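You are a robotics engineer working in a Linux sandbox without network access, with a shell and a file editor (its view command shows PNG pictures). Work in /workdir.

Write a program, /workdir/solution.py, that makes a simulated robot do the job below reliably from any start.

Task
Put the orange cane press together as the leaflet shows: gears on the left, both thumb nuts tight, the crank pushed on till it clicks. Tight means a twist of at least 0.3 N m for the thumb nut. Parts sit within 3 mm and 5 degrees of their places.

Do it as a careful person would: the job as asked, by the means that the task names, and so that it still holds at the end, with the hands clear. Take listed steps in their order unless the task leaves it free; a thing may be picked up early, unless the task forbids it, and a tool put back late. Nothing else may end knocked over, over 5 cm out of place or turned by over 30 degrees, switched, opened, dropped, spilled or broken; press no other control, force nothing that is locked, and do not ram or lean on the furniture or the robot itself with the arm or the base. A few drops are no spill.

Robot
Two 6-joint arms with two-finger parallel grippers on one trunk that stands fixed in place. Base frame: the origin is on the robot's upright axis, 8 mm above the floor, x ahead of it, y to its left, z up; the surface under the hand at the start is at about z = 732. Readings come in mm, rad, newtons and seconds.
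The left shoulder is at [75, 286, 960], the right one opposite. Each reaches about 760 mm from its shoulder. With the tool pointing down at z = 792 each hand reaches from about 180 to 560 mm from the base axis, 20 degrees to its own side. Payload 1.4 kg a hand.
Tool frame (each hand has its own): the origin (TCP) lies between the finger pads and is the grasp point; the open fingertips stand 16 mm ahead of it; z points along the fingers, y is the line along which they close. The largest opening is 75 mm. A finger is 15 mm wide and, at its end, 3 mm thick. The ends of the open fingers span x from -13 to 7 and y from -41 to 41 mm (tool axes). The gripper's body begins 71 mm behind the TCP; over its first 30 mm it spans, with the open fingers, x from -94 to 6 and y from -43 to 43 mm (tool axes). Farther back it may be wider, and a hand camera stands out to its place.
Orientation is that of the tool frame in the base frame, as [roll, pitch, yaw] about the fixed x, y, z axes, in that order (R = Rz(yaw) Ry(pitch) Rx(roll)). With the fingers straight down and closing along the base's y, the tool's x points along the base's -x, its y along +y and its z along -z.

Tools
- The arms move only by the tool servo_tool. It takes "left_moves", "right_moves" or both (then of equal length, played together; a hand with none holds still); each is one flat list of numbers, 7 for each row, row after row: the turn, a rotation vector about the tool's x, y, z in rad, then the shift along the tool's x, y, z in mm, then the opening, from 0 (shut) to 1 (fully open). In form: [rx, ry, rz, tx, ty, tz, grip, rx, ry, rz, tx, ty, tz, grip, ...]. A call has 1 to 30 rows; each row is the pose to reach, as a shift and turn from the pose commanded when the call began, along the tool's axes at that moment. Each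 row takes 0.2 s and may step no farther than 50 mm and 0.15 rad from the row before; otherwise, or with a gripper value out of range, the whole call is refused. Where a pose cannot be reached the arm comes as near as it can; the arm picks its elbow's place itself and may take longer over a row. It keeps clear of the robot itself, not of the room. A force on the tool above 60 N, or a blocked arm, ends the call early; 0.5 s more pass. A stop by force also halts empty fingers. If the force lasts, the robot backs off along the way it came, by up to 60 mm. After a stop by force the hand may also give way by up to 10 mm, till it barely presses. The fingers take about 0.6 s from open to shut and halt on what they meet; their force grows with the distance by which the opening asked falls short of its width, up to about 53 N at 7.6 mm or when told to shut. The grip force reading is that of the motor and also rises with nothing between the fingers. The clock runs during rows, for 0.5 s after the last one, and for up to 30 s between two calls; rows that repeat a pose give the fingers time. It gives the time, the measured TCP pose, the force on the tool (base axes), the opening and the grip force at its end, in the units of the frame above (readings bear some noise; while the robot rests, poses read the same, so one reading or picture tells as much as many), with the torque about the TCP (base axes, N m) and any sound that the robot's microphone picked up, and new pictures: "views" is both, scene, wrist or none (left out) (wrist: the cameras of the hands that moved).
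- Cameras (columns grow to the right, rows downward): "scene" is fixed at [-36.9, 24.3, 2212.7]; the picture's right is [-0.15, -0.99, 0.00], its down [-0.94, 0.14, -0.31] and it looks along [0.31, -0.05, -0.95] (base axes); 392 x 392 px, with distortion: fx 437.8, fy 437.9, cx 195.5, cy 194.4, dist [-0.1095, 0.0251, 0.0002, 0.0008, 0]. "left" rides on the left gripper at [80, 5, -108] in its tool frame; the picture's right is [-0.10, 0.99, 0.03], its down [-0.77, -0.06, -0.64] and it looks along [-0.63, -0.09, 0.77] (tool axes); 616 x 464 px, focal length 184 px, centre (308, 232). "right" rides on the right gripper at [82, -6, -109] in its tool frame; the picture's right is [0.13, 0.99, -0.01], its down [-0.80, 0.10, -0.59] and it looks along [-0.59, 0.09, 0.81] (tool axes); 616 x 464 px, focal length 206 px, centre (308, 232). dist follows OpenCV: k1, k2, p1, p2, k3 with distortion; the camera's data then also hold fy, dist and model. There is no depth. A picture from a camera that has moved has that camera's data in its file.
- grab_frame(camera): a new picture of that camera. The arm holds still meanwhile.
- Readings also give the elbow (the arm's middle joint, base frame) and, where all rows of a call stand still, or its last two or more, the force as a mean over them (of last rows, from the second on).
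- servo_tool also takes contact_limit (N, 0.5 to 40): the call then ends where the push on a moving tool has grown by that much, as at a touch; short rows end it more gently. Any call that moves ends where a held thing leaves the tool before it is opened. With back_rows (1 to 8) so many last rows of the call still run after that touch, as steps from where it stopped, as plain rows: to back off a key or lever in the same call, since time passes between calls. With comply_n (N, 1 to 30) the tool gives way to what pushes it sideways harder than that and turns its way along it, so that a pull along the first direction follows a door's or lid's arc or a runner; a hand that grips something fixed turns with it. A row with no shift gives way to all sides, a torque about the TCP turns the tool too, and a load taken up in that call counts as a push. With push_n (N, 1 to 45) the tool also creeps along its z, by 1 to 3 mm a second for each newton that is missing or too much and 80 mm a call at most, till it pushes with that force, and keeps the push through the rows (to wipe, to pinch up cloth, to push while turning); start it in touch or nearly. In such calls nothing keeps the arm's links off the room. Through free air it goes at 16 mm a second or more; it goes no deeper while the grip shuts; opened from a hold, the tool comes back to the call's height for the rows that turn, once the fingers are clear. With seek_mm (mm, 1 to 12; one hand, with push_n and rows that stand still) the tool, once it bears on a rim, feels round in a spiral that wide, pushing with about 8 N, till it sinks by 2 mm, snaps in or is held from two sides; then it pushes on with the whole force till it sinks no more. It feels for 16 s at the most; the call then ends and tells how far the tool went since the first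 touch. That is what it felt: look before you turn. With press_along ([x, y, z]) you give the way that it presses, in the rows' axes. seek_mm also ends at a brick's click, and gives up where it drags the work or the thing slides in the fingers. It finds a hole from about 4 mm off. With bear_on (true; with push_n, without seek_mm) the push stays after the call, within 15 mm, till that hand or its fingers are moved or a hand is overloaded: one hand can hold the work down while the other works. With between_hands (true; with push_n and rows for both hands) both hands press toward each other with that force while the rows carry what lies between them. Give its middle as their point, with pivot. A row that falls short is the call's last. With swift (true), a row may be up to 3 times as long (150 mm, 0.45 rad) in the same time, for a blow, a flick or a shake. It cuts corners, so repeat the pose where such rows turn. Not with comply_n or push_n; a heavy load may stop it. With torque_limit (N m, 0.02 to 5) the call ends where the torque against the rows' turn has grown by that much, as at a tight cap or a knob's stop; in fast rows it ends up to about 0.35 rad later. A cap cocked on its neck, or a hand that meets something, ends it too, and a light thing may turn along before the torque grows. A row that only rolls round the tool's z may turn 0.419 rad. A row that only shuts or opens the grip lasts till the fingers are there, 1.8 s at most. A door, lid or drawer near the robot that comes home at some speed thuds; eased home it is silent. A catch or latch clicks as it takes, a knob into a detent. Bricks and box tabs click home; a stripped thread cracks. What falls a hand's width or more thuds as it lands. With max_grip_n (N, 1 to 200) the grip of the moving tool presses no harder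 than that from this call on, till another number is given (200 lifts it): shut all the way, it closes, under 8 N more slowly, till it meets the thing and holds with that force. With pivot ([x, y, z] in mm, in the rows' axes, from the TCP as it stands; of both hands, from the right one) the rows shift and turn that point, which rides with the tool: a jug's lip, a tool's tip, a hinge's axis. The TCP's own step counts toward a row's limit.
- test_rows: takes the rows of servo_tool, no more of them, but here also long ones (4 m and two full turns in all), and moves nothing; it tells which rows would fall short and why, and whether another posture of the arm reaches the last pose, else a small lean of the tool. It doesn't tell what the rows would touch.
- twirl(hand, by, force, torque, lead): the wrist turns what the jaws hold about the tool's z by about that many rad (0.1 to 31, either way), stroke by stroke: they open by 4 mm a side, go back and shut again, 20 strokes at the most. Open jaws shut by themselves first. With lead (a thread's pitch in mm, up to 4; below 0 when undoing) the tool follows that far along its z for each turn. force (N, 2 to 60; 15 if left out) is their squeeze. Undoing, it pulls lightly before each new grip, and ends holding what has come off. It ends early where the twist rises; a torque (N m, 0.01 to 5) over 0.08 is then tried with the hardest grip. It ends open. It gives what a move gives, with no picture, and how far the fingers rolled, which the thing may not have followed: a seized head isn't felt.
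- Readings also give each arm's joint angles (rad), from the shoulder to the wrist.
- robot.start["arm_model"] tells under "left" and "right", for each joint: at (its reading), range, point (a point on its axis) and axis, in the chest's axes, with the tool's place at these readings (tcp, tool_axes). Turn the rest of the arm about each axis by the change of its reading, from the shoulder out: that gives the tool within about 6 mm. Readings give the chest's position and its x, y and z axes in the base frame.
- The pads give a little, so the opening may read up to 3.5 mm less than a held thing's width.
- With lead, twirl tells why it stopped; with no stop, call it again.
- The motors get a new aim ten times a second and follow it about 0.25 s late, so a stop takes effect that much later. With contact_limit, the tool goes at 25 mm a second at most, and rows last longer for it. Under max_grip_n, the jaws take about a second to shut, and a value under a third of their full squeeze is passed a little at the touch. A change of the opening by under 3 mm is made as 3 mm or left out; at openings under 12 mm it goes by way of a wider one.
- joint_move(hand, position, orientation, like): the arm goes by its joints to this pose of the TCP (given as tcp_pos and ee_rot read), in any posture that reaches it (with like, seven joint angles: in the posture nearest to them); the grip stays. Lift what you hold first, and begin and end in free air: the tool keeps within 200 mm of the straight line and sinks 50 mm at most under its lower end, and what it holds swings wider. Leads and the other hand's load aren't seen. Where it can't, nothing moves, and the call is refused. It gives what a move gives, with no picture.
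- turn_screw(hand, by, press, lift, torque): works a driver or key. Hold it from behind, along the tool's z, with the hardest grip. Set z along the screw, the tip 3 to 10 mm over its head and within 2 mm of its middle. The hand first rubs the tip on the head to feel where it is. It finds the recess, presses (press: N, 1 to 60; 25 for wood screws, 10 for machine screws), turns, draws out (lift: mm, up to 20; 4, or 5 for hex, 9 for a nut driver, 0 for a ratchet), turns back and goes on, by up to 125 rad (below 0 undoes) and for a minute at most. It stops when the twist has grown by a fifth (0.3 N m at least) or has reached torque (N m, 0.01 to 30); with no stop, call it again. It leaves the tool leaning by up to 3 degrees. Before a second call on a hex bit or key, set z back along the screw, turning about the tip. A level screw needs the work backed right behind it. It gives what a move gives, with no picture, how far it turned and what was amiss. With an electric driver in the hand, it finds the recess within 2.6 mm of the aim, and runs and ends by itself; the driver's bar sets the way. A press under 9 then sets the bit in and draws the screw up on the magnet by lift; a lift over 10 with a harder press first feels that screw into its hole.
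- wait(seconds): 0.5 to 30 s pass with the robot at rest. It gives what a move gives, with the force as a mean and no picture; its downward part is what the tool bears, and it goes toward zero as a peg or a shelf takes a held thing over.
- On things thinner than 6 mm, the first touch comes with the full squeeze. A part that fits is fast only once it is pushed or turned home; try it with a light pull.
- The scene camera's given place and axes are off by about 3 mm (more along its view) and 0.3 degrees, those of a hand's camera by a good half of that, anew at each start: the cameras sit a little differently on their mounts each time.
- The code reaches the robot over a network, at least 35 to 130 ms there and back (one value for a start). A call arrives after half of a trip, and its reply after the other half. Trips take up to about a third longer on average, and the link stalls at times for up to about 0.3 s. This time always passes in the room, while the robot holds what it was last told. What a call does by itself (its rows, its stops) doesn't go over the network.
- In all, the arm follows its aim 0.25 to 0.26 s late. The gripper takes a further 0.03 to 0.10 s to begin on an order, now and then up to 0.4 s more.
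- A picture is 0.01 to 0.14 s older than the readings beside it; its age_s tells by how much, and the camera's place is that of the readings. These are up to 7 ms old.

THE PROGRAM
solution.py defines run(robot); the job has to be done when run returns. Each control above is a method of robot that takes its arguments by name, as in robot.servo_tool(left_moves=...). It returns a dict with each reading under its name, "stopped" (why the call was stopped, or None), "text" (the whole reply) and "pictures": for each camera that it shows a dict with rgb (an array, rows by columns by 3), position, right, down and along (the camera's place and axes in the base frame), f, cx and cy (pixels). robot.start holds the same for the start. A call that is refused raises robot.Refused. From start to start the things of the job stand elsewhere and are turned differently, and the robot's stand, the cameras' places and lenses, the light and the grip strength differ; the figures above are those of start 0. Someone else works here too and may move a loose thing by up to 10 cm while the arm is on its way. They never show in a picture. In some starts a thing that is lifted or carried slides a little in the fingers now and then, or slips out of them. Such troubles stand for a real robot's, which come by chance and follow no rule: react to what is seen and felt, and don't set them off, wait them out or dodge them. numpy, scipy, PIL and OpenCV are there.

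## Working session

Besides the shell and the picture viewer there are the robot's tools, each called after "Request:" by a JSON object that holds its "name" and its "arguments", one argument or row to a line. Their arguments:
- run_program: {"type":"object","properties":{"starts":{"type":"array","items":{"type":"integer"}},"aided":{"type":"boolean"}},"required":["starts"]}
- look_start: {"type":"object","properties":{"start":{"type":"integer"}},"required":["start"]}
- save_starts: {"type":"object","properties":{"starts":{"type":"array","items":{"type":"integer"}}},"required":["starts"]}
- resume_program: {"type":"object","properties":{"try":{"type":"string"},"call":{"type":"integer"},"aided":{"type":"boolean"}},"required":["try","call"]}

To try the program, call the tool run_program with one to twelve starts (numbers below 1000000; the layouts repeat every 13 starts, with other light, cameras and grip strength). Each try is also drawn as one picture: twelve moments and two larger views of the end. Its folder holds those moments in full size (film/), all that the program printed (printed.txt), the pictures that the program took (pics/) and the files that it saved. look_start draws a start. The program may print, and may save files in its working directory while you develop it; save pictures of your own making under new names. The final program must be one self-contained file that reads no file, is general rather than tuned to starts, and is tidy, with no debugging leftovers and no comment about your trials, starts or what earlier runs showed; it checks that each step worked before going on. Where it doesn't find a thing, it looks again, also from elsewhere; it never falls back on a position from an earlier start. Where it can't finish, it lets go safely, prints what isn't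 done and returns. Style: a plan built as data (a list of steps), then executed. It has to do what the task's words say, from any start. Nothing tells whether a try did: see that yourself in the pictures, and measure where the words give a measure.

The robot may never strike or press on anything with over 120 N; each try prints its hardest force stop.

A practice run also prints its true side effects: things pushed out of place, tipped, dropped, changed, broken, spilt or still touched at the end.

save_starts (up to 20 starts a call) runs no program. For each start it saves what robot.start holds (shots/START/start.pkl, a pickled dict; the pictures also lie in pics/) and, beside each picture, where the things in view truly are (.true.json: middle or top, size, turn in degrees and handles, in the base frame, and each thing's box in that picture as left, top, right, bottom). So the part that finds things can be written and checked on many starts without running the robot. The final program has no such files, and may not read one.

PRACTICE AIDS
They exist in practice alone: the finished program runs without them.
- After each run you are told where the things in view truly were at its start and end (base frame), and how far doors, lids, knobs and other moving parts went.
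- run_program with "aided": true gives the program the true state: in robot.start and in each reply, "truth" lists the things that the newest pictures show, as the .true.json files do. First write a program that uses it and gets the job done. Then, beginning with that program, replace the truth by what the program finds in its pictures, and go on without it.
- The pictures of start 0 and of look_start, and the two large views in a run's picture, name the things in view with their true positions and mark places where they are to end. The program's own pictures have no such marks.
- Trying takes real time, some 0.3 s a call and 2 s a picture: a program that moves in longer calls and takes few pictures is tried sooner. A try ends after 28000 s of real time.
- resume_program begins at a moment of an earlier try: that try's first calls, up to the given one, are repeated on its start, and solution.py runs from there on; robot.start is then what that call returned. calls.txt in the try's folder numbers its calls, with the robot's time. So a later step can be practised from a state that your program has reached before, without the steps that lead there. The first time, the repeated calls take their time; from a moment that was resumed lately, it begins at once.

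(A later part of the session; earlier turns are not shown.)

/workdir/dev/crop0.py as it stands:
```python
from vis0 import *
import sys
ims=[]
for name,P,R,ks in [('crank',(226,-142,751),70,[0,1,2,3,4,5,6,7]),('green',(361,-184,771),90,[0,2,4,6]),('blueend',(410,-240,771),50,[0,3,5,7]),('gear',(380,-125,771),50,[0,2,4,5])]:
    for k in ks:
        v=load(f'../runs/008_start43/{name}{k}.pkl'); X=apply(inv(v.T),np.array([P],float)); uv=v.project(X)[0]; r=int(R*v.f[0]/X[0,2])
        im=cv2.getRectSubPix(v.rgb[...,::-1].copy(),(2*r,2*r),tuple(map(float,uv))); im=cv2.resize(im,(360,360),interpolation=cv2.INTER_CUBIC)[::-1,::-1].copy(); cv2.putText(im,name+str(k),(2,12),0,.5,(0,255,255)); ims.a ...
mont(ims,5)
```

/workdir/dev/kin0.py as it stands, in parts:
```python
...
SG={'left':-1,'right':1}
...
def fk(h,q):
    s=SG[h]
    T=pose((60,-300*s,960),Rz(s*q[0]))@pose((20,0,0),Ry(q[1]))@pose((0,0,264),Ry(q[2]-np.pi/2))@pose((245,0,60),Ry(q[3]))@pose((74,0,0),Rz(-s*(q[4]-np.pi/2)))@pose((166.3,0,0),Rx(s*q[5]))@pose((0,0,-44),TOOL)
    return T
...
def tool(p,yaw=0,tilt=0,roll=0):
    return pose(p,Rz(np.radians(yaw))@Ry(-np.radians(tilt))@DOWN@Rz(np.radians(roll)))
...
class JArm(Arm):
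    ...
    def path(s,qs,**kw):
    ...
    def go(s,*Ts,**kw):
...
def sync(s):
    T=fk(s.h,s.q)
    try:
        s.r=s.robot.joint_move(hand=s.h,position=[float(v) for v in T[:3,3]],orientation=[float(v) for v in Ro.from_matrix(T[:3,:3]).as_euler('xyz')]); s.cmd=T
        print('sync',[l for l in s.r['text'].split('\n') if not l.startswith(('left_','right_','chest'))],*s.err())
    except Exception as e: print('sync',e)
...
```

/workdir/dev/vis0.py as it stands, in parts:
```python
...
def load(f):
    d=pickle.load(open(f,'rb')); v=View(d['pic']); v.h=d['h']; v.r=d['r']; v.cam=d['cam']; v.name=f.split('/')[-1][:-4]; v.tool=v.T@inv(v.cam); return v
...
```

```bash
cd /workdir; cat runs/013_start43/log.txt | cut -c1-110; grep -v '^B' runs/013_start17/log.txt | cut -c1-110
```

```text
A [4.4, 1.2, 1.0, 3.8, 1.3, 1.1, 0.5] [ 0.12 -0.07  0.5  -0.4   0.26 -0.08]
A [1.4, 0.7, 1.0, 0.5, 0.5, 1.9, 1.3] [-0.01 -0.13  0.25  0.1  -0.24 -0.01]
A [1.6, 2.2, 2.3, 1.2, 0.3, 0.6, 0.3] [-0.1   0.06  0.28 -0.06 -0.46 -0.02]
A [1.0, 0.9, 1.0, 1.0, 0.7, 0.7, 3.4] [-0.07 -0.29  0.21 -0.38  0.04 -0.09]
A [4.0, 0.9, 1.4, 1.5, 0.3, 0.4, 0.6] [-0.47 -0.53  0.14 -0.1  -0.91 -0.02]
A [6.8, 2.5, 1.3, 1.5, 0.6, 0.7, 0.3] [ 0.18  0.43  0.13  0.43 -0.01  0.13]
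A [3.9, 2.4, 1.0, 0.7, 0.8, 0.7, 1.1] [-0.27 -0.47 -0.35  0.06 -1.09  0.04]
A [1.0, 2.6, 2.6, 1.4, 1.2, 2.9, 2.1] [ 0.49 -0.52  0.85 -0.36 -0.59 -0.24]
A [3.1, 0.6, 0.8, 1.2, 1.3, 1.4, 0.7] [ 0.49 -0.56  0.48 -0.17 -0.23 -0.1 ]
A [3.9, 1.7, 1.0, 0.7, 0.5, 0.3] [-0.18  0.09 -0.23 -0.16 -0.19  0.04]
A [4.0, 1.7, 2.6, 0.5, 0.6, 0.8, 1.3] [ 0.08  0.11 -0.07 -0.2  -0.58  0.07]
A [1.4, 1.2, 1.2, 0.5, 0.5, 0.7, 0.7] [ 0.05 -0.06 -0.57 -0.1  -0.32 -0.15]
[[0.38 1.55 1.11 0.82 0.57 0.41]
 [0.3  1.34 0.9  0.7  0.53 0.36]]
B 1.7 [ 0.08 -0.27  4.08  0.   -0.62 -0.25] [-0.05 -0.6  -0.07  0.06  0.02  0.2 ]
B 1.7 [ 0.73  0.33  0.86  0.02 -0.28  0.12] [ 0.03 -0.11 -0.01 -0.16 -0.07 -0.06]
B 1.7 [ 0.33  0.02 -2.56  0.04  0.53  0.31] [-0.01  0.58 -0.25  0.17 -0.11 -0.3 ]
B 1.7 [-0.49 -0.52 -2.14 -0.07  0.42 -0.28] [-0.03  0.31  0.02  0.1   0.18  0.2 ]
B 1.7 [ 0.19 -0.15  0.56  0.07 -0.18  0.27] [-0.07 -0.14  0.08 -0.14 -0.2  -0.3 ]
B 1.7 [ 0.41  0.6   2.03  0.03 -0.23 -0.14] [ 0.09 -0.14 -0.24  0.18  0.04  0.23]
B 1.7 [ 0.03 -0.67 -2.83 -0.03  0.38  0.21] [-0.09  0.39  0.08 -0.12 -0.05 -0.3 ]
B 1.7 [ 0.15  0.22  1.33 -0.02 -0.13  0.15] [ 0.03 -0.12 -0.13  0.11 -0.03 -0.12]
B 1.7 [ 0.09 -0.39 -2.5   0.04  0.59 -0.11] [-0.05  0.61 -0.31  0.29  0.02  0.05]
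B 1.7 [ 0.32  0.68  2.34 -0.08 -0.54  0.14] [ 0.12 -0.48  0.16 -0.23  0.03 -0.03]
B 1.7 [ 0.59  0.22  2.04 -0.09 -0.26 -0.22] [ 0.08 -0.14 -0.25  0.14  0.17  0.27]
B 1.7 [-0.59  0.01 -1.14  0.11  0.2   0.06] [-0.05  0.07  0.14 -0.01 -0.13 -0.08]
[-0.01 -0.28 -0.27  0.07 -0.06  0.  ]
B 2.1 [ 0.87  0.27  1.66 -0.03 -0.3  -0.02] [ 0.06 -0.11 -0.2   0.01  0.03  0.07]
B 2.1 [ 0.15  0.41  1.62  0.03 -0.2   0.21] [ 0.04 -0.19 -0.1   0.07 -0.1  -0.15]
B 2.1 [-0.06  0.04 -0.01  0.13  0.03 -0.19] [-0.05  0.03 -0.05  0.07 -0.07  0.18]
B 2.1 [-1.04 -0.45 -0.65  0.02  0.13 -0.03] [-0.09 -0.09  0.25 -0.02 -0.03 -0.05]
B 2.1 [ 0.51 -0.19  0.59  0.04 -0.08 -0.02] [-0.05  0.04 -0.18  0.06 -0.06 -0.01]
B 2.1 [ 0.99 -0.16  0.14  0.05  0.06  0.16] [-0.04  0.27 -0.38  0.16 -0.11 -0.18]
B 2.1 [-0.46 -0.26 -0.7   0.05  0.07 -0.25] [-0.06 -0.02  0.17 -0.06  0.02  0.2 ]
B 2.1 [ 0.83 -0.27  0.37 -0.14 -0.08  0.09] [ 0.03  0.1  -0.19 -0.    0.1  -0.1 ]
B 2.1 [-0.36 -0.97 -0.94 -0.11  0.08 -0.06] [-0.1   0.02  0.18 -0.13  0.09 -0.08]
B 2.1 [-1.08  0.5   0.64  0.07 -0.03 -0.01] [ 0.03 -0.28  0.21  0.05 -0.05  0.06]
B 2.1 [ 0.69  0.36  0.1   0.02 -0.18  0.05] [ 0.05 -0.02  0.03 -0.19 -0.04  0.01]
B 2.1 [ 0.35 -0.37 -0.86 -0.11  0.18 -0.14] [ 0.01  0.26 -0.16  0.09  0.17  0.1 ]
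[-0.01 -0.14 -0.27  0.07 -0.04 -0.02]
A [5.8, 1.4, 1.3, 1.0, 1.5, 0.3, 0.2] [-0.16  0.19 -0.3  -0.03  0.14 -0.09]
A [0.9, 5.2, 4.0, 2.0, 1.2, 1.1, 0.8] [ 0.22 -0.    0.7  -0.16  0.05 -0.1 ]
A [2.6, 0.2, 0.3, 0.4, 0.6, 0.5, 0.5] [-0.01  1.18 -0.06  0.52  0.47  0.26]
A [4.5, 1.6, 2.3, 6.2, 1.2, 1.1, 1.8] [ 0.13 -0.71 -0.12 -0.02  0.41 -0.17]
A [2.7, 3.9, 1.9, 1.7, 1.5, 0.4, 0.4] [-0.06  0.33  0.1  -0.27  0.47 -0.1 ]
A [3.0, 2.7, 0.8, 0.4, 0.4, 0.3, 1.6] [-0.71 -0.07 -2.83 -0.18 -0.14 -0.04]
A [3.2, 2.2, 1.0, 0.6, 0.5, 0.8, 0.6] [ 0.17 -0.02  0.52  0.54 -0.26  0.13]
A [2.0, 2.9, 3.1, 1.5, 1.0, 0.4, 0.4] [-0.33  0.06  0.31  0.2  -0.12  0.29]
A [2.5, 2.0, 1.6, 1.5, 1.0, 3.8, 2.0] [-1.24 -0.44 -0.56  0.54  0.57  0.07]
A [5.3, 1.3, 1.2, 2.4, 1.4, 3.4, 5.5] [-2.34  0.1  -2.79  0.28  0.2   0.03]
A [1.8, 2.1, 0.6, 1.0, 0.3] [-0.01  0.14 -0.27 -0.54  0.44 -0.2 ]
A [2.2, 1.5, 2.5, 0.1, 0.5, 0.4, 0.2] [-0.12 -0.27  0.14 -0.44  0.05  0.1 ]
[[0.52 1.8  0.62 0.71 0.6  0.87]
 [0.5  1.65 0.87 0.91 0.55 0.41]]
B 1.7 [ 0.61 -0.24  3.89 -0.19 -0.5   0.12] [ 0.01 -0.45  0.01 -0.12  0.05 -0.15]
B 1.7 [ 1.1   0.19 -1.57  0.09  0.11 -0.19] [ 0.04  0.46 -0.43  0.16  0.04  0.24]
B 1.7 [ 0.21 -0.74  1.68 -0.12 -0.3  -0.01] [-0.06 -0.27  0.15 -0.21  0.05 -0.08]
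B 1.7 [ 0.16  0.5  -1.61  0.11  0.15  0.28] [ 0.01  0.17  0.04 -0.1  -0.2  -0.21]
B 1.7 [ 0.95 -1.11  6.95 -0.21 -0.89 -0.23] [-0.07 -0.73 -0.14 -0.02  0.13  0.11]
B 1.7 [-0.7   1.09  5.38 -0.18 -0.53 -0.15] [ 0.17 -0.83  0.27  0.07  0.23  0.25]
B 1.7 [-0.43 -0.27  0.02  0.08  0.14  0.36] [-0.09 -0.01 -0.02  0.08 -0.26 -0.4 ]
B 1.7 [-1.39  0.12 -6.89  0.05  0.97 -0.03] [0.03 0.71 0.14 0.12 0.11 0.01]
B 1.7 [ 0.63 -0.7   1.68  0.14 -0.27  0.09] [-0.15 -0.11 -0.15 -0.02 -0.27 -0.14]
B 1.7 [-0.07 -1.34  2.4  -0.02 -0.16 -0.16] [-0.16 -0.14 -0.27  0.25 -0.01  0.01]
B 1.7 [ 0.37  0.53 -0.71 -0.18 -0.06  0.11] [ 0.12 -0.02  0.24 -0.32  0.16 -0.06]
B 1.7 [ 0.31  0.2  -4.76  0.14  0.57 -0.13] [ 0.02  0.75 -0.32  0.19  0.02  0.16]
[-0.02 -0.14 -0.36  0.05  0.06 -0.03]
B 2.1 [-0.29 -0.19 -0.6   0.1   0.02  0.01] [-0.06 -0.03  0.16 -0.1  -0.12 -0.03]
B 2.1 [ 1.17 -0.63 -0.01 -0.   -0.   -0.15] [-0.04  0.36 -0.58  0.25  0.05  0.1 ]
B 2.1 [-0.4   1.5   4.87 -0.22 -0.52  0.11] [ 0.22 -0.81  0.37 -0.1   0.17  0.04]
B 2.1 [ 0.8  -0.39  5.68 -0.16 -0.67  0.06] [-0.02 -0.58 -0.16  0.03  0.01 -0.1 ]
B 2.1 [ 1.45 -0.98  3.25 -0.19 -0.57 -0.2 ] [-0.04 -0.22 -0.22 -0.13  0.16  0.11]
B 2.1 [ 1.52  0.46  2.43 -0.15 -0.26 -0.01] [ 0.12  0.06 -0.56  0.24  0.16  0.08]
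B 2.1 [-1.02 -0.15  0.4  -0.06 -0.13  0.11] [-0.03 -0.43  0.65 -0.4  -0.03 -0.15]
B 2.1 [ 1.19  0.38  2.3  -0.02 -0.22  0.12] [ 0.05  0.01 -0.48  0.23 -0.04 -0.06]
B 2.1 [-0.23 -0.7  -1.02  0.09  0.17  0.03] [-0.12  0.16 -0.08  0.08 -0.13 -0.11]
B 2.1 [-0.47  0.68  2.   -0.09 -0.11  0.25] [ 0.08 -0.34  0.14  0.03 -0.01 -0.19]
B 2.1 [-0.91 -0.11 -1.    0.05  0.22 -0.  ] [-0.04  0.02  0.14  0.07 -0.03 -0.02]
B 2.1 [ 0.21 -0.42 -4.27  0.11  0.54  0.01] [-0.06  0.68 -0.29  0.15 -0.05 -0.05]
[-0.03 -0.17 -0.49  0.17  0.01 -0.07]
A [4.9, 1.0, 1.3, 0.6, 0.6, 0.5, 1.0] [-0.28  0.13 -0.1  -0.31  0.54  0.04]
A [1.6, 1.2, 0.5, 0.2] [ 0.09  0.07  0.15  0.08 -0.11  0.09]
A [1.5, 1.2, 0.3, 0.6, 0.8, 0.5, 0.6] [-0.3   0.46  0.28  0.17 -0.29 -0.02]
A [1.1, 2.7, 0.6, 0.7, 0.6, 0.5, 0.3] [ 0.13  0.11 -0.29 -0.07  0.12  0.01]
A [3.7, 1.6, 0.9, 0.8, 0.6, 0.4, 0.6] [-0.47  0.17 -0.36 -0.04 -0.69 -0.02]
A [6.9, 3.1, 0.5, 0.5, 0.5, 0.6, 0.5] [ 0.18 -0.17  0.23  0.07  0.46  0.02]
A [4.0, 1.7, 1.2, 0.9, 0.5, 0.4, 0.4] [ 0.13  0.03 -0.35 -0.17 -0.71  0.15]
A [1.5, 0.8, 0.7, 0.6, 0.5, 1.0, 0.5] [ 0.09  0.28  0.45 -0.12 -0.37  0.05]
A [3.4, 2.6, 3.6, 0.3, 0.4] [ 0.09  0.04  0.38 -0.31  0.05 -0.06]
A [3.2, 1.0, 0.4, 0.5, 0.5, 0.6, 0.6] [ 0.02 -0.11  0.07 -0.16 -0.19  0.04]
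A [3.6, 2.3, 3.5, 0.6, 0.6, 1.0, 0.6] [ 0.38  0.31 -0.37 -0.29 -0.5   0.03]
A [1.8, 1.5, 0.9, 0.6, 1.2, 0.8, 0.5] [ 0.35  0.14  0.23 -0.35 -0.36  0.34]
[[0.38 1.56 1.34 0.93 0.65 0.6 ]
 [0.4  1.32 0.94 0.84 0.37 0.66]]
[-0.04 -0.25 -0.26  0.04 -0.11 -0.05]
[ 0.03 -0.2  -0.26  0.01 -0.05  0.03]
A [5.6, 3.9, 3.4, 3.5, 2.4, 2.1, 2.2] [ 0.14 -1.01  2.5  -0.18 -0.19 -0.09]
A [2.2, 1.0, 2.8, 2.1, 1.6, 1.2, 3.9] [ 0.62 -0.2  -0.4  -0.24  0.12 -0.16]
A [1.7, 4.0, 2.5, 1.5, 2.3, 0.8, 0.8] [ 0.49 -0.22 -0.06  0.26  0.1  -0.11]
A [4.1, 2.0, 2.6, 2.6, 1.4, 1.4, 0.6] [0.23 0.09 0.58 0.17 0.4  0.03]
A [3.1, 2.4, 1.7, 2.7, 2.4, 1.0, 3.3] [ 0.04 -0.07  0.   -0.28  0.77 -0.28]
A [2.8, 0.7, 0.5, 0.4, 0.4, 0.5, 0.5] [-0.11 -0.07  0.37 -0.43 -0.45 -0.04]
A [3.8, 4.4, 2.4, 2.3, 3.0, 0.8, 1.5] [-0.63 -0.12 -1.28  0.23  0.22  0.21]
A [3.7, 0.9, 0.7, 1.1, 0.5, 0.4, 0.6] [-0.23 -0.64 -0.09 -0.02 -0.38  0.06]
A [2.8, 1.6, 1.1, 1.1, 0.9, 0.4, 0.2] [ 0.26  0.66  0.14 -0.02  0.22  0.06]
A [4.9, 2.1, 1.9, 0.8, 1.4, 1.2, 1.3] [ 0.36  0.2  -0.49  0.28 -0.49  0.11]
A [2.7, 1.4, 0.6, 1.0, 1.0, 0.4, 0.2] [ 0.09  0.44 -0.27 -0.36  0.58 -0.17]
A [2.3, 2.7, 7.0, 1.8, 1.4, 0.7, 0.8] [ 1.38 -0.47  0.94  0.01 -0.11 -0.27]
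[[0.64 1.78 0.91 0.69 0.62 0.48]
 [0.42 1.74 0.45 0.69 0.49 0.52]]
[ 0.01 -0.12 -0.42  0.03  0.08 -0.07]
[-0.03 -0.18 -0.4   0.05  0.04 -0.11]
```

```bash
cd /workdir/dev; sed -i "s/^for name,P,R,ks in .*/for name,P,R,ks in [('pan',(312,319,750),80,[0,1,3,5]),('plate',(588,159,750),70,[0,1,2,3])]:/; s/mont(ims,5)/mont(ims,4)/; s/(360,360)/(440,440)/" crop0.py; python3 crop0.py && echo ok
```

```text
ok
```

View /workdir/pics/m.png

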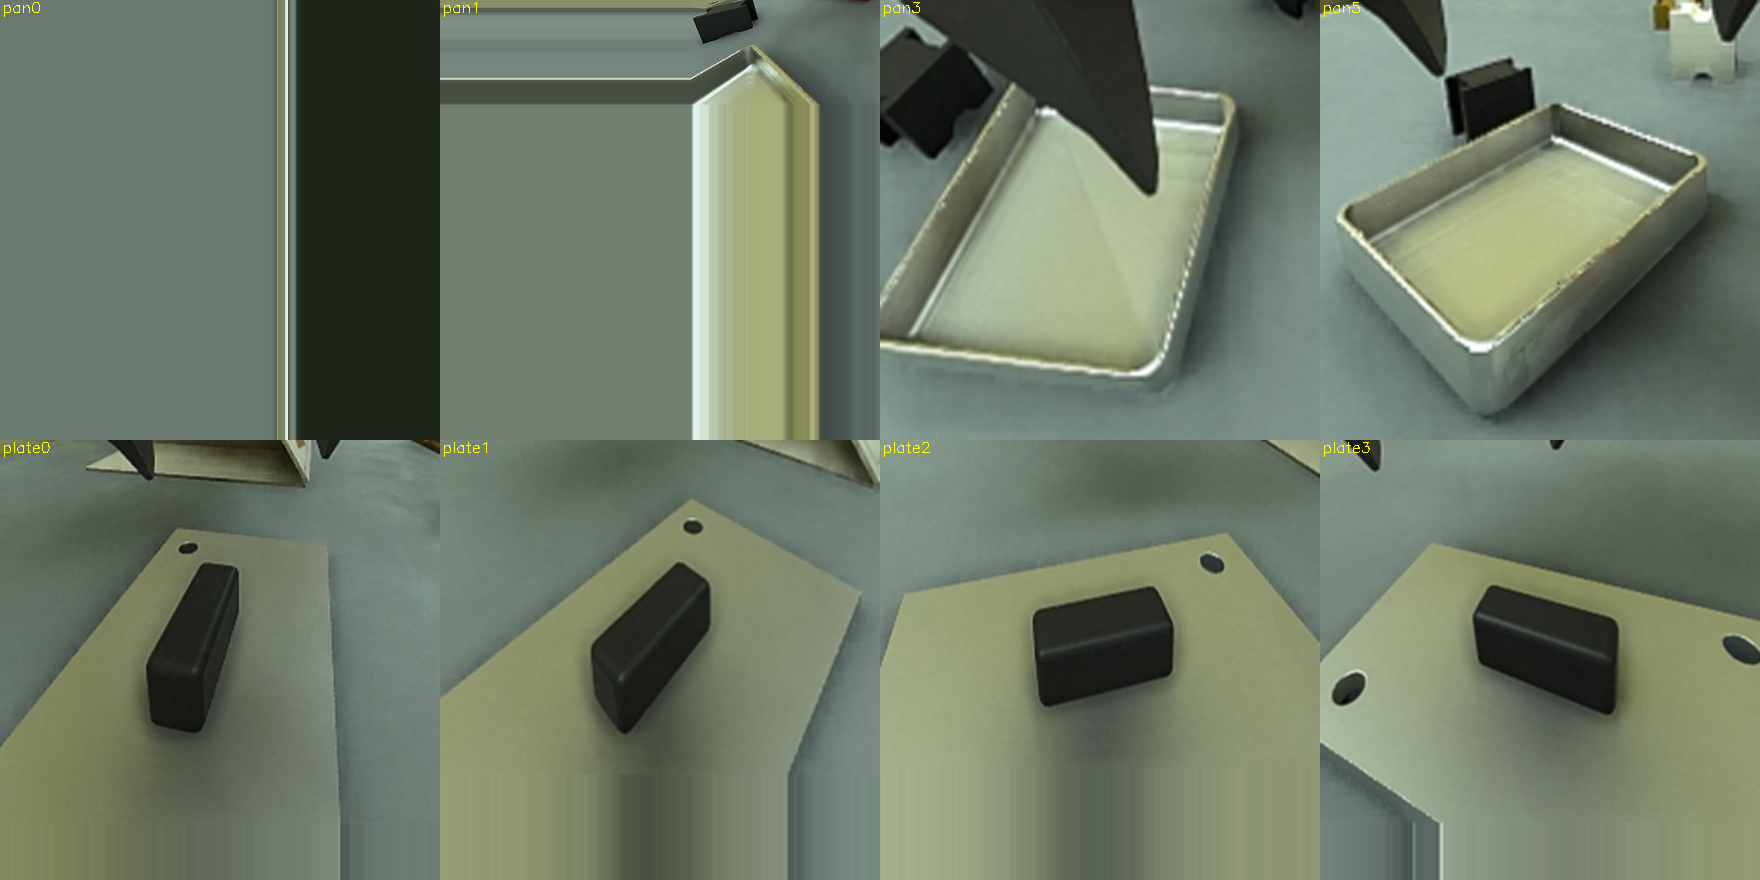

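```bash
cd /workdir; cat > solution.py <<'EOF'
import sys,pickle; sys.path.insert(0,'/workdir/dev')
from kin0 import *
def polar(h,az,r,z,tilt):
    a=SG[h]*az; return tool((60+r*np.cos(np.radians(a)),-300*SG[h]+r*np.sin(np.radians(a)),z),a,tilt)
def run(robot):
    sys.stdout=open('log.txt','w',buffering=1)
    A={h:JArm(robot,h) for h in SG}; L=[]
    def snap(a,cam):
        g=robot.grab_frame(camera=cam); L.append(dict(camera=cam,pic=g['pictures'][cam],truth=g.get('truth'),r={k:v for k,v in a.r.items() if k!='pictures'}))
    for h,a in A.items():
        a.go(fk(h,a.q-np.array([0,.35,0,0,0,0])),polar(h,-70,290,1040,15)); a.sync()
    a.r=robot.wait(seconds=.5); snap(a,'scene')
    for h,a in A.items():
        for p in [(-15,340,1020,5),(5,430,1060,28),(35,420,1060,25),(55,350,1020,5)]:
            a.go(polar(h,*p)); a.r=robot.wait(seconds=.5); snap(a,h)
        if h=='right': snap(a,'scene')
        a.go(polar(h,-70,290,1040,15))
    pickle.dump(dict(start=robot.start,L=L),open('S.pkl','wb'))
EOF
```

```text
(no output)
```

Request:
{"name": "run_program", "arguments": {
  "starts": [130,131,132,133,134,135,136,137,138,139,140,142],
  "aided": true
}}

```text
start 130: the program ran to its end; ended at 56 s after 33 calls; force stops 0; side effects: none; picture: runs/014_start130/film.png
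truly, at the start (base frame, mm): juice pan middle [321.0, -429.0, 743.0], turned 139.0 degrees; brass bearing middle [380.0, 180.0, 742.0], turned 132.0 degrees; brass bearing middle [427.0, 296.0, 742.0], turned -20.0 degrees; white bearing middle [366.0, 324.0, 754.0], turned -145.0 degrees; white bearing middle [362.0, -39.0, 754.0], turned 85.0 degrees; black bearing middle [561.0, 227.0, 748.0], turned 172.0 degrees; black bearing middle [480.0, -15.0, 748.0], turned 160.0 degrees; green gear roller middle [488.0, -415.0, 764.0], turned -178.0 degrees; blue gear roller middle [561.0, -434.0, 764.0], turned 180.0 degrees; top plate middle [637.0, -23.0, 746.0], turned 148.0 degrees; thumb nut middle [347.0, -131.0, 740.0], turned -89.0 degrees; thumb nut middle [291.0, -102.0, 740.0], turned 36.0 degrees; press crank middle [333.0, 48.0, 743.0], turned 126.0 degrees
truly, at the end (base frame, mm): juice pan middle [321.0, -429.0, 743.0], turned 139.0 degrees; brass bearing middle [380.0, 180.0, 742.0], turned 132.0 degrees; brass bearing middle [427.0, 296.0, 742.0], turned -20.0 degrees; white bearing middle [366.0, 324.0, 754.0], turned -145.0 degrees; white bearing middle [362.0, -39.0, 754.0], turned 85.0 degrees; black bearing middle [561.0, 227.0, 748.0], turned 172.0 degrees; black bearing middle [480.0, -15.0, 748.0], turned 160.0 degrees; green gear roller middle [488.0, -415.0, 764.0], turned -178.0 degrees; blue gear roller middle [561.0, -434.0, 764.0], turned 180.0 degrees; top plate middle [637.0, -23.0, 746.0], turned 148.0 degrees; thumb nut middle [347.0, -131.0, 740.0], turned -89.0 degrees; thumb nut middle [291.0, -102.0, 740.0], turned 36.0 degrees; press crank middle [333.0, 48.0, 743.0], turned 126.0 degrees

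start 131: the program ran to its end; ended at 57 s after 33 calls; force stops 0; side effects: none; picture: runs/014_start131/film.png
truly, at the start (base frame, mm): juice pan middle [687.0, -39.0, 761.0], turned 59.0 degrees; brass bearing middle [438.0, -263.0, 760.0], turned 131.0 degrees; brass bearing middle [354.0, -107.0, 760.0], turned 117.0 degrees; white bearing middle [315.0, -192.0, 772.0], turned -103.0 degrees; white bearing middle [444.0, 3.0, 772.0], turned 156.0 degrees; black bearing middle [418.0, 110.0, 766.0], turned 58.0 degrees; black bearing middle [520.0, 134.0, 766.0], turned 23.0 degrees; green gear roller middle [510.0, -335.0, 783.0], turned -98.0 degrees; blue gear roller middle [585.0, -341.0, 783.0], turned -116.0 degrees; top plate middle [377.0, -363.0, 764.0], turned -143.0 degrees; thumb nut middle [426.0, 183.0, 758.0], turned 3.0 degrees; thumb nut middle [585.0, 121.0, 758.0], turned 59.0 degrees; press crank middle [326.0, 65.0, 761.0], turned 160.0 degrees; roller rest middle [547.0, -338.0, 759.0], turned -84.0 degrees; press leaflet middle [838.0, -381.0, 882.0], turned -70.0 degrees
truly, at the end (base frame, mm): juice pan middle [687.0, -39.0, 761.0], turned 59.0 degrees; brass bearing middle [438.0, -263.0, 760.0], turned 131.0 degrees; brass bearing middle [354.0, -107.0, 760.0], turned 117.0 degrees; white bearing middle [315.0, -192.0, 772.0], turned -103.0 degrees; white bearing middle [444.0, 3.0, 772.0], turned 156.0 degrees; black bearing middle [418.0, 110.0, 766.0], turned 58.0 degrees; black bearing middle [520.0, 134.0, 766.0], turned 23.0 degrees; green gear roller middle [510.0, -335.0, 783.0], turned -98.0 degrees; blue gear roller middle [585.0, -341.0, 783.0], turned -116.0 degrees; top plate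 middle [377.0, -363.0, 764.0], turned -143.0 degrees; thumb nut middle [426.0, 183.0, 758.0], turned 3.0 degrees; thumb nut middle [585.0, 121.0, 758.0], turned 59.0 degrees; press crank middle [326.0, 65.0, 761.0], turned 160.0 degrees

start 132: the program ran to its end; ended at 44 s after 31 calls; force stops 0; side effects: none; picture: runs/014_start132/film.png
truly, at the start (base frame, mm): juice pan middle [382.0, -407.0, 744.0], turned -108.0 degrees; brass bearing middle [415.0, -296.0, 743.0], turned 163.0 degrees; brass bearing middle [495.0, 137.0, 743.0], turned 4.0 degrees; white bearing middle [374.0, 272.0, 756.0], turned -101.0 degrees; white bearing middle [528.0, 73.0, 756.0], turned -174.0 degrees; black bearing middle [348.0, -71.0, 749.0], turned -141.0 degrees; black bearing middle [564.0, 244.0, 749.0], turned 117.0 degrees; green gear roller middle [534.0, -355.0, 765.0], turned -161.0 degrees; blue gear roller middle [605.0, -374.0, 765.0], turned -160.0 degrees; top plate middle [672.0, -69.0, 747.0], turned 17.0 degrees; thumb nut middle [403.0, -140.0, 741.0], turned 49.0 degrees; thumb nut middle [392.0, 197.0, 741.0], turned -55.0 degrees; press crank middle [383.0, 66.0, 744.0], turned 33.0 degrees
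truly, at the end (base frame, mm): juice pan middle [382.0, -407.0, 744.0], turned -108.0 degrees; brass bearing middle [415.0, -296.0, 743.0], turned 163.0 degrees; brass bearing middle [495.0, 137.0, 743.0], turned 4.0 degrees; white bearing middle [374.0, 272.0, 756.0], turned -101.0 degrees; white bearing middle [528.0, 73.0, 756.0], turned -174.0 degrees; black bearing middle [348.0, -71.0, 749.0], turned -141.0 degrees; black bearing middle [564.0, 244.0, 749.0], turned 117.0 degrees; green gear roller middle [534.0, -355.0, 765.0], turned -161.0 degrees; blue gear roller middle [605.0, -374.0, 765.0], turned -160.0 degrees; top plate middle [672.0, -69.0, 747.0], turned 17.0 degrees; thumb nut middle [403.0, -140.0, 741.0], turned 49.0 degrees; thumb nut middle [392.0, 197.0, 741.0], turned -55.0 degrees; press crank middle [383.0, 66.0, 744.0], turned 33.0 degrees

start 133: the program ran to its end; ended at 50 s after 32 calls; force stops 0; side effects: none; picture: runs/014_start133/film.png
truly, at the start (base frame, mm): juice pan middle [394.0, -353.0, 749.0], turned -89.0 degrees; brass bearing middle [683.0, 176.0, 748.0], turned 147.0 degrees; brass bearing middle [315.0, 195.0, 748.0], turned -114.0 degrees; white bearing middle [499.0, 360.0, 760.0], turned 79.0 degrees; white bearing middle [393.0, 287.0, 760.0], turned -175.0 degrees; black bearing middle [621.0, 315.0, 754.0], turned -108.0 degrees; black bearing middle [400.0, 215.0, 754.0], turned -39.0 degrees; green gear roller middle [542.0, -333.0, 770.0], turned -68.0 degrees; blue gear roller middle [596.0, -289.0, 770.0], turned -52.0 degrees; top plate middle [524.0, 78.0, 752.0], turned -25.0 degrees; thumb nut middle [342.0, -91.0, 745.0], turned 83.0 degrees; thumb nut middle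 [384.0, -185.0, 745.0], turned 97.0 degrees; press crank middle [331.0, 56.0, 749.0], turned 37.0 degrees; roller rest middle [569.0, -311.0, 745.0], turned -39.0 degrees; press leaflet middle [840.0, -264.0, 870.0], turned -89.0 degrees
truly, at the end (base frame, mm): juice pan middle [394.0, -353.0, 749.0], turned -89.0 degrees; brass bearing middle [683.0, 176.0, 748.0], turned 147.0 degrees; brass bearing middle [315.0, 195.0, 748.0], turned -114.0 degrees; white bearing middle [499.0, 360.0, 760.0], turned 79.0 degrees; white bearing middle [393.0, 287.0, 760.0], turned -175.0 degrees; black bearing middle [621.0, 315.0, 754.0], turned -108.0 degrees; black bearing middle [400.0, 215.0, 754.0], turned -39.0 degrees; green gear roller middle [542.0, -333.0, 770.0], turned -68.0 degrees; blue gear roller middle [596.0, -289.0, 770.0], turned -52.0 degrees; top plate middle [524.0, 78.0, 752.0], turned -25.0 degrees; thumb nut middle [342.0, -91.0, 745.0], turned 83.0 degrees; thumb nut middle [384.0, -185.0, 745.0], turned 97.0 degrees; press crank middle [331.0, 56.0, 749.0], turned 37.0 degrees

start 134: the program ran to its end; ended at 49 s after 32 calls; force stops 0; side effects: none; picture: runs/014_start134/film.png
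truly, at the start (base frame, mm): juice pan middle [250.0, 247.0, 751.0], turned -103.0 degrees; brass bearing middle [562.0, 362.0, 750.0], turned -164.0 degrees; brass bearing middle [245.0, -30.0, 750.0], turned 150.0 degrees; white bearing middle [459.0, 44.0, 762.0], turned -64.0 degrees; white bearing middle [475.0, 311.0, 762.0], turned 11.0 degrees; black bearing middle [370.0, 389.0, 756.0], turned -112.0 degrees; black bearing middle [437.0, 242.0, 756.0], turned -43.0 degrees; green gear roller middle [361.0, -184.0, 771.0], turned -90.0 degrees; blue gear roller middle [432.0, -172.0, 771.0], turned -104.0 degrees; top plate middle [588.0, 159.0, 754.0], turned -86.0 degrees; thumb nut middle [233.0, 161.0, 748.0], turned -133.0 degrees; thumb nut middle [215.0, 37.0, 748.0], turned -88.0 degrees; press crank middle [226.0, -142.0, 751.0], turned -178.0 degrees; roller rest middle [396.0, -178.0, 749.0], turned -70.0 degrees; press leaflet middle [684.0, -200.0, 873.0], turned -85.0 degrees
truly, at the end (base frame, mm): juice pan middle [250.0, 247.0, 751.0], turned -103.0 degrees; brass bearing middle [562.0, 362.0, 750.0], turned -164.0 degrees; brass bearing middle [245.0, -30.0, 750.0], turned 150.0 degrees; white bearing middle [459.0, 44.0, 762.0], turned -64.0 degrees; white bearing middle [475.0, 311.0, 762.0], turned 11.0 degrees; black bearing middle [370.0, 389.0, 756.0], turned -112.0 degrees; black bearing middle [437.0, 242.0, 756.0], turned -43.0 degrees; green gear roller middle [361.0, -184.0, 771.0], turned -90.0 degrees; blue gear roller middle [432.0, -172.0, 771.0], turned -104.0 degrees; top plate middle [588.0, 159.0, 754.0], turned -86.0 degrees; thumb nut middle [233.0, 161.0, 748.0], turned -133.0 degrees; thumb nut middle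 [215.0, 37.0, 748.0], turned -88.0 degrees; press crank middle [226.0, -142.0, 751.0], turned -178.0 degrees

start 135: the program ran to its end; ended at 56 s after 33 calls; force stops 0; side effects: none; picture: runs/014_start135/film.png
truly, at the start (base frame, mm): juice pan middle [380.0, 173.0, 756.0], turned 179.0 degrees; brass bearing middle [378.0, 307.0, 755.0], turned -67.0 degrees; brass bearing middle [283.0, 176.0, 755.0], turned 161.0 degrees; white bearing middle [367.0, 365.0, 768.0], turned 174.0 degrees; white bearing middle [711.0, 255.0, 768.0], turned -74.0 degrees; black bearing middle [478.0, 282.0, 761.0], turned 88.0 degrees; black bearing middle [297.0, 262.0, 761.0], turned 5.0 degrees; green gear roller middle [558.0, -261.0, 779.0], turned -43.0 degrees; blue gear roller middle [619.0, -219.0, 779.0], turned -48.0 degrees; top plate middle [636.0, 133.0, 759.0], turned 65.0 degrees; thumb nut middle [353.0, 18.0, 753.0], turned 94.0 degrees; thumb nut middle [315.0, -142.0, 753.0], turned -105.0 degrees; press crank middle [370.0, -266.0, 756.0], turned 170.0 degrees; roller rest middle [588.0, -240.0, 753.0], turned -44.0 degrees; press leaflet middle [831.0, -233.0, 876.0], turned -79.0 degrees
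truly, at the end (base frame, mm): juice pan middle [380.0, 173.0, 756.0], turned 179.0 degrees; brass bearing middle [378.0, 307.0, 755.0], turned -67.0 degrees; brass bearing middle [283.0, 176.0, 755.0], turned 161.0 degrees; white bearing middle [367.0, 365.0, 768.0], turned 174.0 degrees; white bearing middle [711.0, 255.0, 768.0], turned -74.0 degrees; black bearing middle [478.0, 282.0, 761.0], turned 88.0 degrees; black bearing middle [297.0, 262.0, 761.0], turned 5.0 degrees; green gear roller middle [558.0, -261.0, 779.0], turned -43.0 degrees; blue gear roller middle [619.0, -219.0, 779.0], turned -48.0 degrees; top plate middle [636.0, 133.0, 759.0], turned 65.0 degrees; thumb nut middle [353.0, 18.0, 753.0], turned 94.0 degrees; thumb nut middle [315.0, -142.0, 753.0], turned -105.0 degrees; press crank middle [370.0, -266.0, 756.0], turned 170.0 degrees

start 136: the program ran to its end; ended at 56 s after 33 calls; force stops 0; side effects: none; picture: runs/014_start136/film.png
truly, at the start (base frame, mm): juice pan middle [328.0, -7.0, 761.0], turned 1.0 degrees; brass bearing middle [438.0, -123.0, 760.0], turned 162.0 degrees; brass bearing middle [215.0, 49.0, 760.0], turned 63.0 degrees; white bearing middle [459.0, 190.0, 773.0], turned -150.0 degrees; white bearing middle [535.0, 99.0, 773.0], turned -27.0 degrees; black bearing middle [483.0, -219.0, 766.0], turned 139.0 degrees; black bearing middle [386.0, 227.0, 766.0], turned -26.0 degrees; green gear roller middle [672.0, -203.0, 784.0], turned -48.0 degrees; blue gear roller middle [733.0, -167.0, 784.0], turned -50.0 degrees; top plate middle [607.0, 241.0, 764.0], turned 101.0 degrees; thumb nut middle [237.0, 156.0, 758.0], turned -132.0 degrees; thumb nut middle [345.0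, 326.0, 758.0], turned 88.0 degrees; press crank middle [579.0, -331.0, 761.0], turned -119.0 degrees; roller rest middle [702.0, -185.0, 758.0], turned -49.0 degrees
truly, at the end (base frame, mm): juice pan middle [328.0, -7.0, 761.0], turned 1.0 degrees; brass bearing middle [438.0, -123.0, 760.0], turned 162.0 degrees; brass bearing middle [215.0, 49.0, 760.0], turned 63.0 degrees; white bearing middle [459.0, 190.0, 773.0], turned -150.0 degrees; white bearing middle [535.0, 99.0, 773.0], turned -27.0 degrees; black bearing middle [483.0, -219.0, 766.0], turned 139.0 degrees; black bearing middle [386.0, 227.0, 766.0], turned -26.0 degrees; green gear roller middle [672.0, -203.0, 784.0], turned -48.0 degrees; blue gear roller middle [733.0, -167.0, 784.0], turned -50.0 degrees; top plate middle [607.0, 241.0, 764.0], turned 101.0 degrees; thumb nut middle [237.0, 156.0, 758.0], turned -132.0 degrees; thumb nut middle [345.0, 326.0, 758.0], turned 88.0 degrees; press crank middle [579.0, -331.0, 761.0], turned -119.0 degrees

start 137: the program ran to its end; ended at 56 s after 33 calls; force stops 0; side effects: none; picture: runs/014_start137/film.png
truly, at the start (base frame, mm): juice pan middle [386.0, 97.0, 745.0], turned -14.0 degrees; brass bearing middle [310.0, -176.0, 745.0], turned 24.0 degrees; brass bearing middle [455.0, 50.0, 745.0], turned 164.0 degrees; white bearing middle [281.0, 274.0, 756.0], turned -137.0 degrees; white bearing middle [309.0, -282.0, 756.0], turned 104.0 degrees; black bearing middle [521.0, 228.0, 750.0], turned 9.0 degrees; black bearing middle [375.0, 289.0, 750.0], turned -45.0 degrees; green gear roller middle [457.0, -378.0, 768.0], turned 23.0 degrees; blue gear roller middle [523.0, -362.0, 768.0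], turned 24.0 degrees; top plate middle [558.0, -79.0, 748.0], turned -85.0 degrees; thumb nut middle [358.0, -18.0, 742.0], turned 153.0 degrees; thumb nut middle [272.0, -123.0, 742.0], turned -135.0 degrees; press crank middle [320.0, -399.0, 745.0], turned 171.0 degrees; roller rest middle [490.0, -370.0, 744.0], turned -65.0 degrees
truly, at the end (base frame, mm): juice pan middle [386.0, 97.0, 745.0], turned -14.0 degrees; brass bearing middle [310.0, -176.0, 745.0], turned 24.0 degrees; brass bearing middle [455.0, 50.0, 745.0], turned 164.0 degrees; white bearing middle [281.0, 274.0, 756.0], turned -137.0 degrees; white bearing middle [309.0, -282.0, 756.0], turned 104.0 degrees; black bearing middle [521.0, 228.0, 750.0], turned 9.0 degrees; black bearing middle [375.0, 289.0, 750.0], turned -45.0 degrees; green gear roller middle [457.0, -378.0, 768.0], turned 23.0 degrees; blue gear roller middle [523.0, -362.0, 768.0], turned 24.0 degrees; top plate middle [558.0, -79.0, 748.0], turned -85.0 degrees; thumb nut middle [358.0, -18.0, 742.0], turned 153.0 degrees; thumb nut middle [272.0, -123.0, 742.0], turned -135.0 degrees; press crank middle [320.0, -399.0, 745.0], turned 171.0 degrees

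start 138: the program ran to its end; ended at 54 s after 33 calls; force stops 0; side effects: none; picture: runs/014_start138/film.png
truly, at the start (base frame, mm): juice pan middle [278.0, 196.0, 745.0], turned -96.0 degrees; brass bearing middle [316.0, 488.0, 744.0], turned -47.0 degrees; brass bearing middle [462.0, 275.0, 744.0], turned -85.0 degrees; white bearing middle [387.0, 391.0, 756.0], turned -156.0 degrees; white bearing middle [427.0, 116.0, 756.0], turned -81.0 degrees; black bearing middle [315.0, 40.0, 750.0], turned 46.0 degrees; black bearing middle [481.0, 147.0, 750.0], turned -150.0 degrees; green gear roller middle [474.0, -254.0, 766.0], turned -71.0 degrees; blue gear roller middle [546.0, -240.0, 766.0], turned -68.0 degrees; top plate middle [647.0, 164.0, 748.0], turned -32.0 degrees; thumb nut middle [245.0, 92.0, 742.0], turned -104.0 degrees; thumb nut middle [302.0, -65.0, 742.0], turned -159.0 degrees; press crank middle [281.0, -199.0, 745.0], turned 175.0 degrees; roller rest middle [510.0, -247.0, 742.0], turned -68.0 degrees; press leaflet middle [749.0, -223.0, 866.0], turned -98.0 degrees
truly, at the end (base frame, mm): juice pan middle [278.0, 196.0, 745.0], turned -96.0 degrees; brass bearing middle [316.0, 488.0, 744.0], turned -47.0 degrees; brass bearing middle [462.0, 275.0, 744.0], turned -85.0 degrees; white bearing middle [387.0, 391.0, 756.0], turned -156.0 degrees; white bearing middle [427.0, 116.0, 756.0], turned -81.0 degrees; black bearing middle [315.0, 40.0, 750.0], turned 46.0 degrees; black bearing middle [481.0, 147.0, 750.0], turned -150.0 degrees; green gear roller middle [474.0, -254.0, 766.0], turned -71.0 degrees; blue gear roller middle [546.0, -240.0, 766.0], turned -68.0 degrees; top plate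 middle [647.0, 164.0, 748.0], turned -32.0 degrees; thumb nut middle [245.0, 92.0, 742.0], turned -104.0 degrees; thumb nut middle [302.0, -65.0, 742.0], turned -159.0 degrees; press crank middle [281.0, -199.0, 745.0], turned 175.0 degrees

start 139: the program ran to its end; ended at 53 s after 32 calls; force stops 0; side effects: none; picture: runs/014_start139/film.png
truly, at the start (base frame, mm): juice pan middle [426.0, 135.0, 742.0], turned -93.0 degrees; brass bearing middle [416.0, -86.0, 741.0], turned 40.0 degrees; brass bearing middle [420.0, -186.0, 741.0], turned 77.0 degrees; white bearing middle [347.0, 337.0, 753.0], turned -119.0 degrees; white bearing middle [565.0, 142.0, 753.0], turned -179.0 degrees; black bearing middle [405.0, 265.0, 747.0], turned -167.0 degrees; black bearing middle [346.0, 240.0, 747.0], turned 87.0 degrees; green gear roller middle [524.0, -278.0, 763.0], turned -87.0 degrees; blue gear roller middle [599.0, -283.0, 763.0], turned -84.0 degrees; top plate middle [676.0, 46.0, 745.0], turned 104.0 degrees; thumb nut middle [385.0, -12.0, 739.0], turned 175.0 degrees; thumb nut middle [437.0, 410.0, 739.0], turned -91.0 degrees; press crank middle [392.0, -310.0, 742.0], turned 172.0 degrees
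truly, at the end (base frame, mm): juice pan middle [426.0, 135.0, 742.0], turned -93.0 degrees; brass bearing middle [416.0, -86.0, 741.0], turned 40.0 degrees; brass bearing middle [420.0, -186.0, 741.0], turned 77.0 degrees; white bearing middle [347.0, 337.0, 753.0], turned -119.0 degrees; white bearing middle [565.0, 142.0, 753.0], turned -179.0 degrees; black bearing middle [405.0, 265.0, 747.0], turned -167.0 degrees; black bearing middle [346.0, 240.0, 747.0], turned 87.0 degrees; green gear roller middle [524.0, -278.0, 763.0], turned -87.0 degrees; blue gear roller middle [599.0, -283.0, 763.0], turned -84.0 degrees; top plate middle [676.0, 46.0, 745.0], turned 104.0 degrees; thumb nut middle [385.0, -12.0, 739.0], turned 175.0 degrees; thumb nut middle [437.0, 410.0, 739.0], turned -91.0 degrees; press crank middle [392.0, -310.0, 742.0], turned 172.0 degrees

start 140: the program ran to its end; ended at 56 s after 33 calls; force stops 0; side effects: none; picture: runs/014_start140/film.png
truly, at the start (base frame, mm): juice pan middle [362.0, 50.0, 760.0], turned -130.0 degrees; brass bearing middle [346.0, -97.0, 759.0], turned -71.0 degrees; brass bearing middle [450.0, -324.0, 759.0], turned -16.0 degrees; white bearing middle [479.0, 38.0, 771.0], turned -81.0 degrees; white bearing middle [529.0, 335.0, 771.0], turned 131.0 degrees; black bearing middle [331.0, 247.0, 765.0], turned 82.0 degrees; black bearing middle [428.0, 323.0, 765.0], turned 17.0 degrees; green gear roller middle [561.0, -361.0, 783.0], turned -111.0 degrees; blue gear roller middle [627.0, -389.0, 783.0], turned -102.0 degrees; top plate middle [421.0, -423.0, 763.0], turned 15.0 degrees; thumb nut middle [571.0, 39.0, 757.0], turned -25.0 degrees; thumb nut middle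 [381.0, 170.0, 757.0], turned -74.0 degrees; press crank middle [651.0, 202.0, 760.0], turned 1.0 degrees; roller rest middle [594.0, -375.0, 759.0], turned -101.0 degrees; press leaflet middle [789.0, -262.0, 882.0], turned -85.0 degrees
truly, at the end (base frame, mm): juice pan middle [362.0, 50.0, 760.0], turned -130.0 degrees; brass bearing middle [346.0, -97.0, 759.0], turned -71.0 degrees; brass bearing middle [450.0, -324.0, 759.0], turned -16.0 degrees; white bearing middle [479.0, 38.0, 771.0], turned -81.0 degrees; white bearing middle [529.0, 335.0, 771.0], turned 131.0 degrees; green gear roller middle [561.0, -361.0, 783.0], turned -111.0 degrees; blue gear roller middle [627.0, -389.0, 783.0], turned -102.0 degrees; top plate middle [421.0, -423.0, 763.0], turned 15.0 degrees; thumb nut middle [571.0, 39.0, 757.0], turned -25.0 degrees; thumb nut middle [381.0, 170.0, 757.0], turned -74.0 degrees; press crank middle [651.0, 202.0, 760.0], turned 1.0 degrees

start 142: the program ran to its end; ended at 44 s after 31 calls; force stops 0; side effects: none; picture: runs/014_start142/film.png
truly, at the start (base frame, mm): juice pan middle [290.0, -346.0, 743.0], turned 78.0 degrees; brass bearing middle [306.0, -183.0, 742.0], turned 15.0 degrees; brass bearing middle [491.0, 55.0, 742.0], turned 93.0 degrees; white bearing middle [314.0, 219.0, 754.0], turned -26.0 degrees; white bearing middle [540.0, -80.0, 754.0], turned 25.0 degrees; black bearing middle [448.0, 204.0, 748.0], turned 130.0 degrees; black bearing middle [393.0, 249.0, 748.0], turned 15.0 degrees; green gear roller middle [530.0, -293.0, 764.0], turned -93.0 degrees; blue gear roller middle [600.0, -310.0, 764.0], turned -97.0 degrees; top plate middle [709.0, -6.0, 746.0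], turned 166.0 degrees; thumb nut middle [320.0, -47.0, 739.0], turned -32.0 degrees; thumb nut middle [534.0, 302.0, 739.0], turned 135.0 degrees; press crank middle [351.0, 99.0, 743.0], turned -165.0 degrees
truly, at the end (base frame, mm): juice pan middle [290.0, -346.0, 743.0], turned 78.0 degrees; brass bearing middle [306.0, -183.0, 742.0], turned 15.0 degrees; brass bearing middle [491.0, 55.0, 742.0], turned 93.0 degrees; white bearing middle [314.0, 219.0, 754.0], turned -26.0 degrees; white bearing middle [540.0, -80.0, 754.0], turned 25.0 degrees; black bearing middle [448.0, 204.0, 748.0], turned 130.0 degrees; black bearing middle [393.0, 249.0, 748.0], turned 15.0 degrees; green gear roller middle [530.0, -293.0, 764.0], turned -93.0 degrees; blue gear roller middle [600.0, -310.0, 764.0], turned -97.0 degrees; top plate middle [709.0, -6.0, 746.0], turned 166.0 degrees; thumb nut middle [320.0, -47.0, 739.0], turned -32.0 degrees; thumb nut middle [534.0, 302.0, 739.0], turned 135.0 degrees; press crank middle [351.0, 99.0, 743.0], turned -165.0 degrees
```

```bash
cd /workdir; cat runs/014_start*/log.txt | grep -v ^sync | cut -c1-200 | sort | uniq -c | head; ls runs/014_start130/pics | head -30 | tr '\n' ' '; cd dev; python3 -c "
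from vis0 import *
ims=[]
for f in sorted(glob.glob('../runs/014_*/S.pkl')):
    L=pickle.load(open(f,'rb'))['L']; ims.append(L[0]['pic']['rgb'][...,::-1])
top=np.vstack([np.hstack(ims[i:i+4]) for i in (0,4,8)])
h=[cv2.resize(l['pic']['rgb'][::-1,::-1,::-1],(392,295),interpolation=cv2.INTER_AREA) for l in L[1:9]]
cv2.imwrite('../pics/m.png',np.vstack([top,np.hstack(h[:4]),np.hstack(h[4:])]))
"
```

```text
      1   !! None ['left hand out of reach, approached as far as the arm can: row 3 (row 3: the arm would meet the other arm; short by 15.0 mm and 0.052 rad)']
      1   !! None ['left hand out of reach, approached as far as the arm can: row 4 (row 4: the arm would meet the other arm; short by 15.0 mm and 0.052 rad)']
      1   !! None ['left hand out of reach, approached as far as the arm can: row 4 (row 4: the arm would meet the other arm; short by 28.0 mm and 0.087 rad)']
      1 unreachable [ 214.49  139.9  1108.8 ] [ 0.67 -0.25  1.52  1.52  1.56  0.66]
      1 unreachable [ 214.83 -140.1  1108.32] [ 0.67 -0.25  1.52  1.52  1.56  0.66]
      1 unreachable [ 223.43 -128.53 1111.33] [ 0.7  -0.2   1.46  1.52  1.58  0.69]
      1 unreachable [ 231.34 -106.07 1115.14] [ 0.74 -0.12  1.39  1.52  1.57  0.72]
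      1 unreachable [ 252.59  184.63 1107.62] [ 0.46 -0.2   1.47  1.54  1.58  0.45]
      1 unreachable [ 264.51  163.64 1113.16] [ 0.5  -0.14  1.41  1.52  1.56  0.48]
      1 unreachable [ 282.31  286.87 1108.18] [ 0.04 -0.21  1.48  1.52  1.56  0.04]
000_left.json 000_left.png 000_right.json 000_right.png 000_scene.json 000_scene.png 008_scene.json 008_scene.png 011_left.json 011_left.png 015_left.json 015_left.png 018_left.json 018_left.png 022_left.json 022_left.png 027_right.json 027_right.png 031_right.json 031_right.png 034_right.json 034_right.png 038_right.json 038_right.png 039_scene.json 039_scene.png 
```

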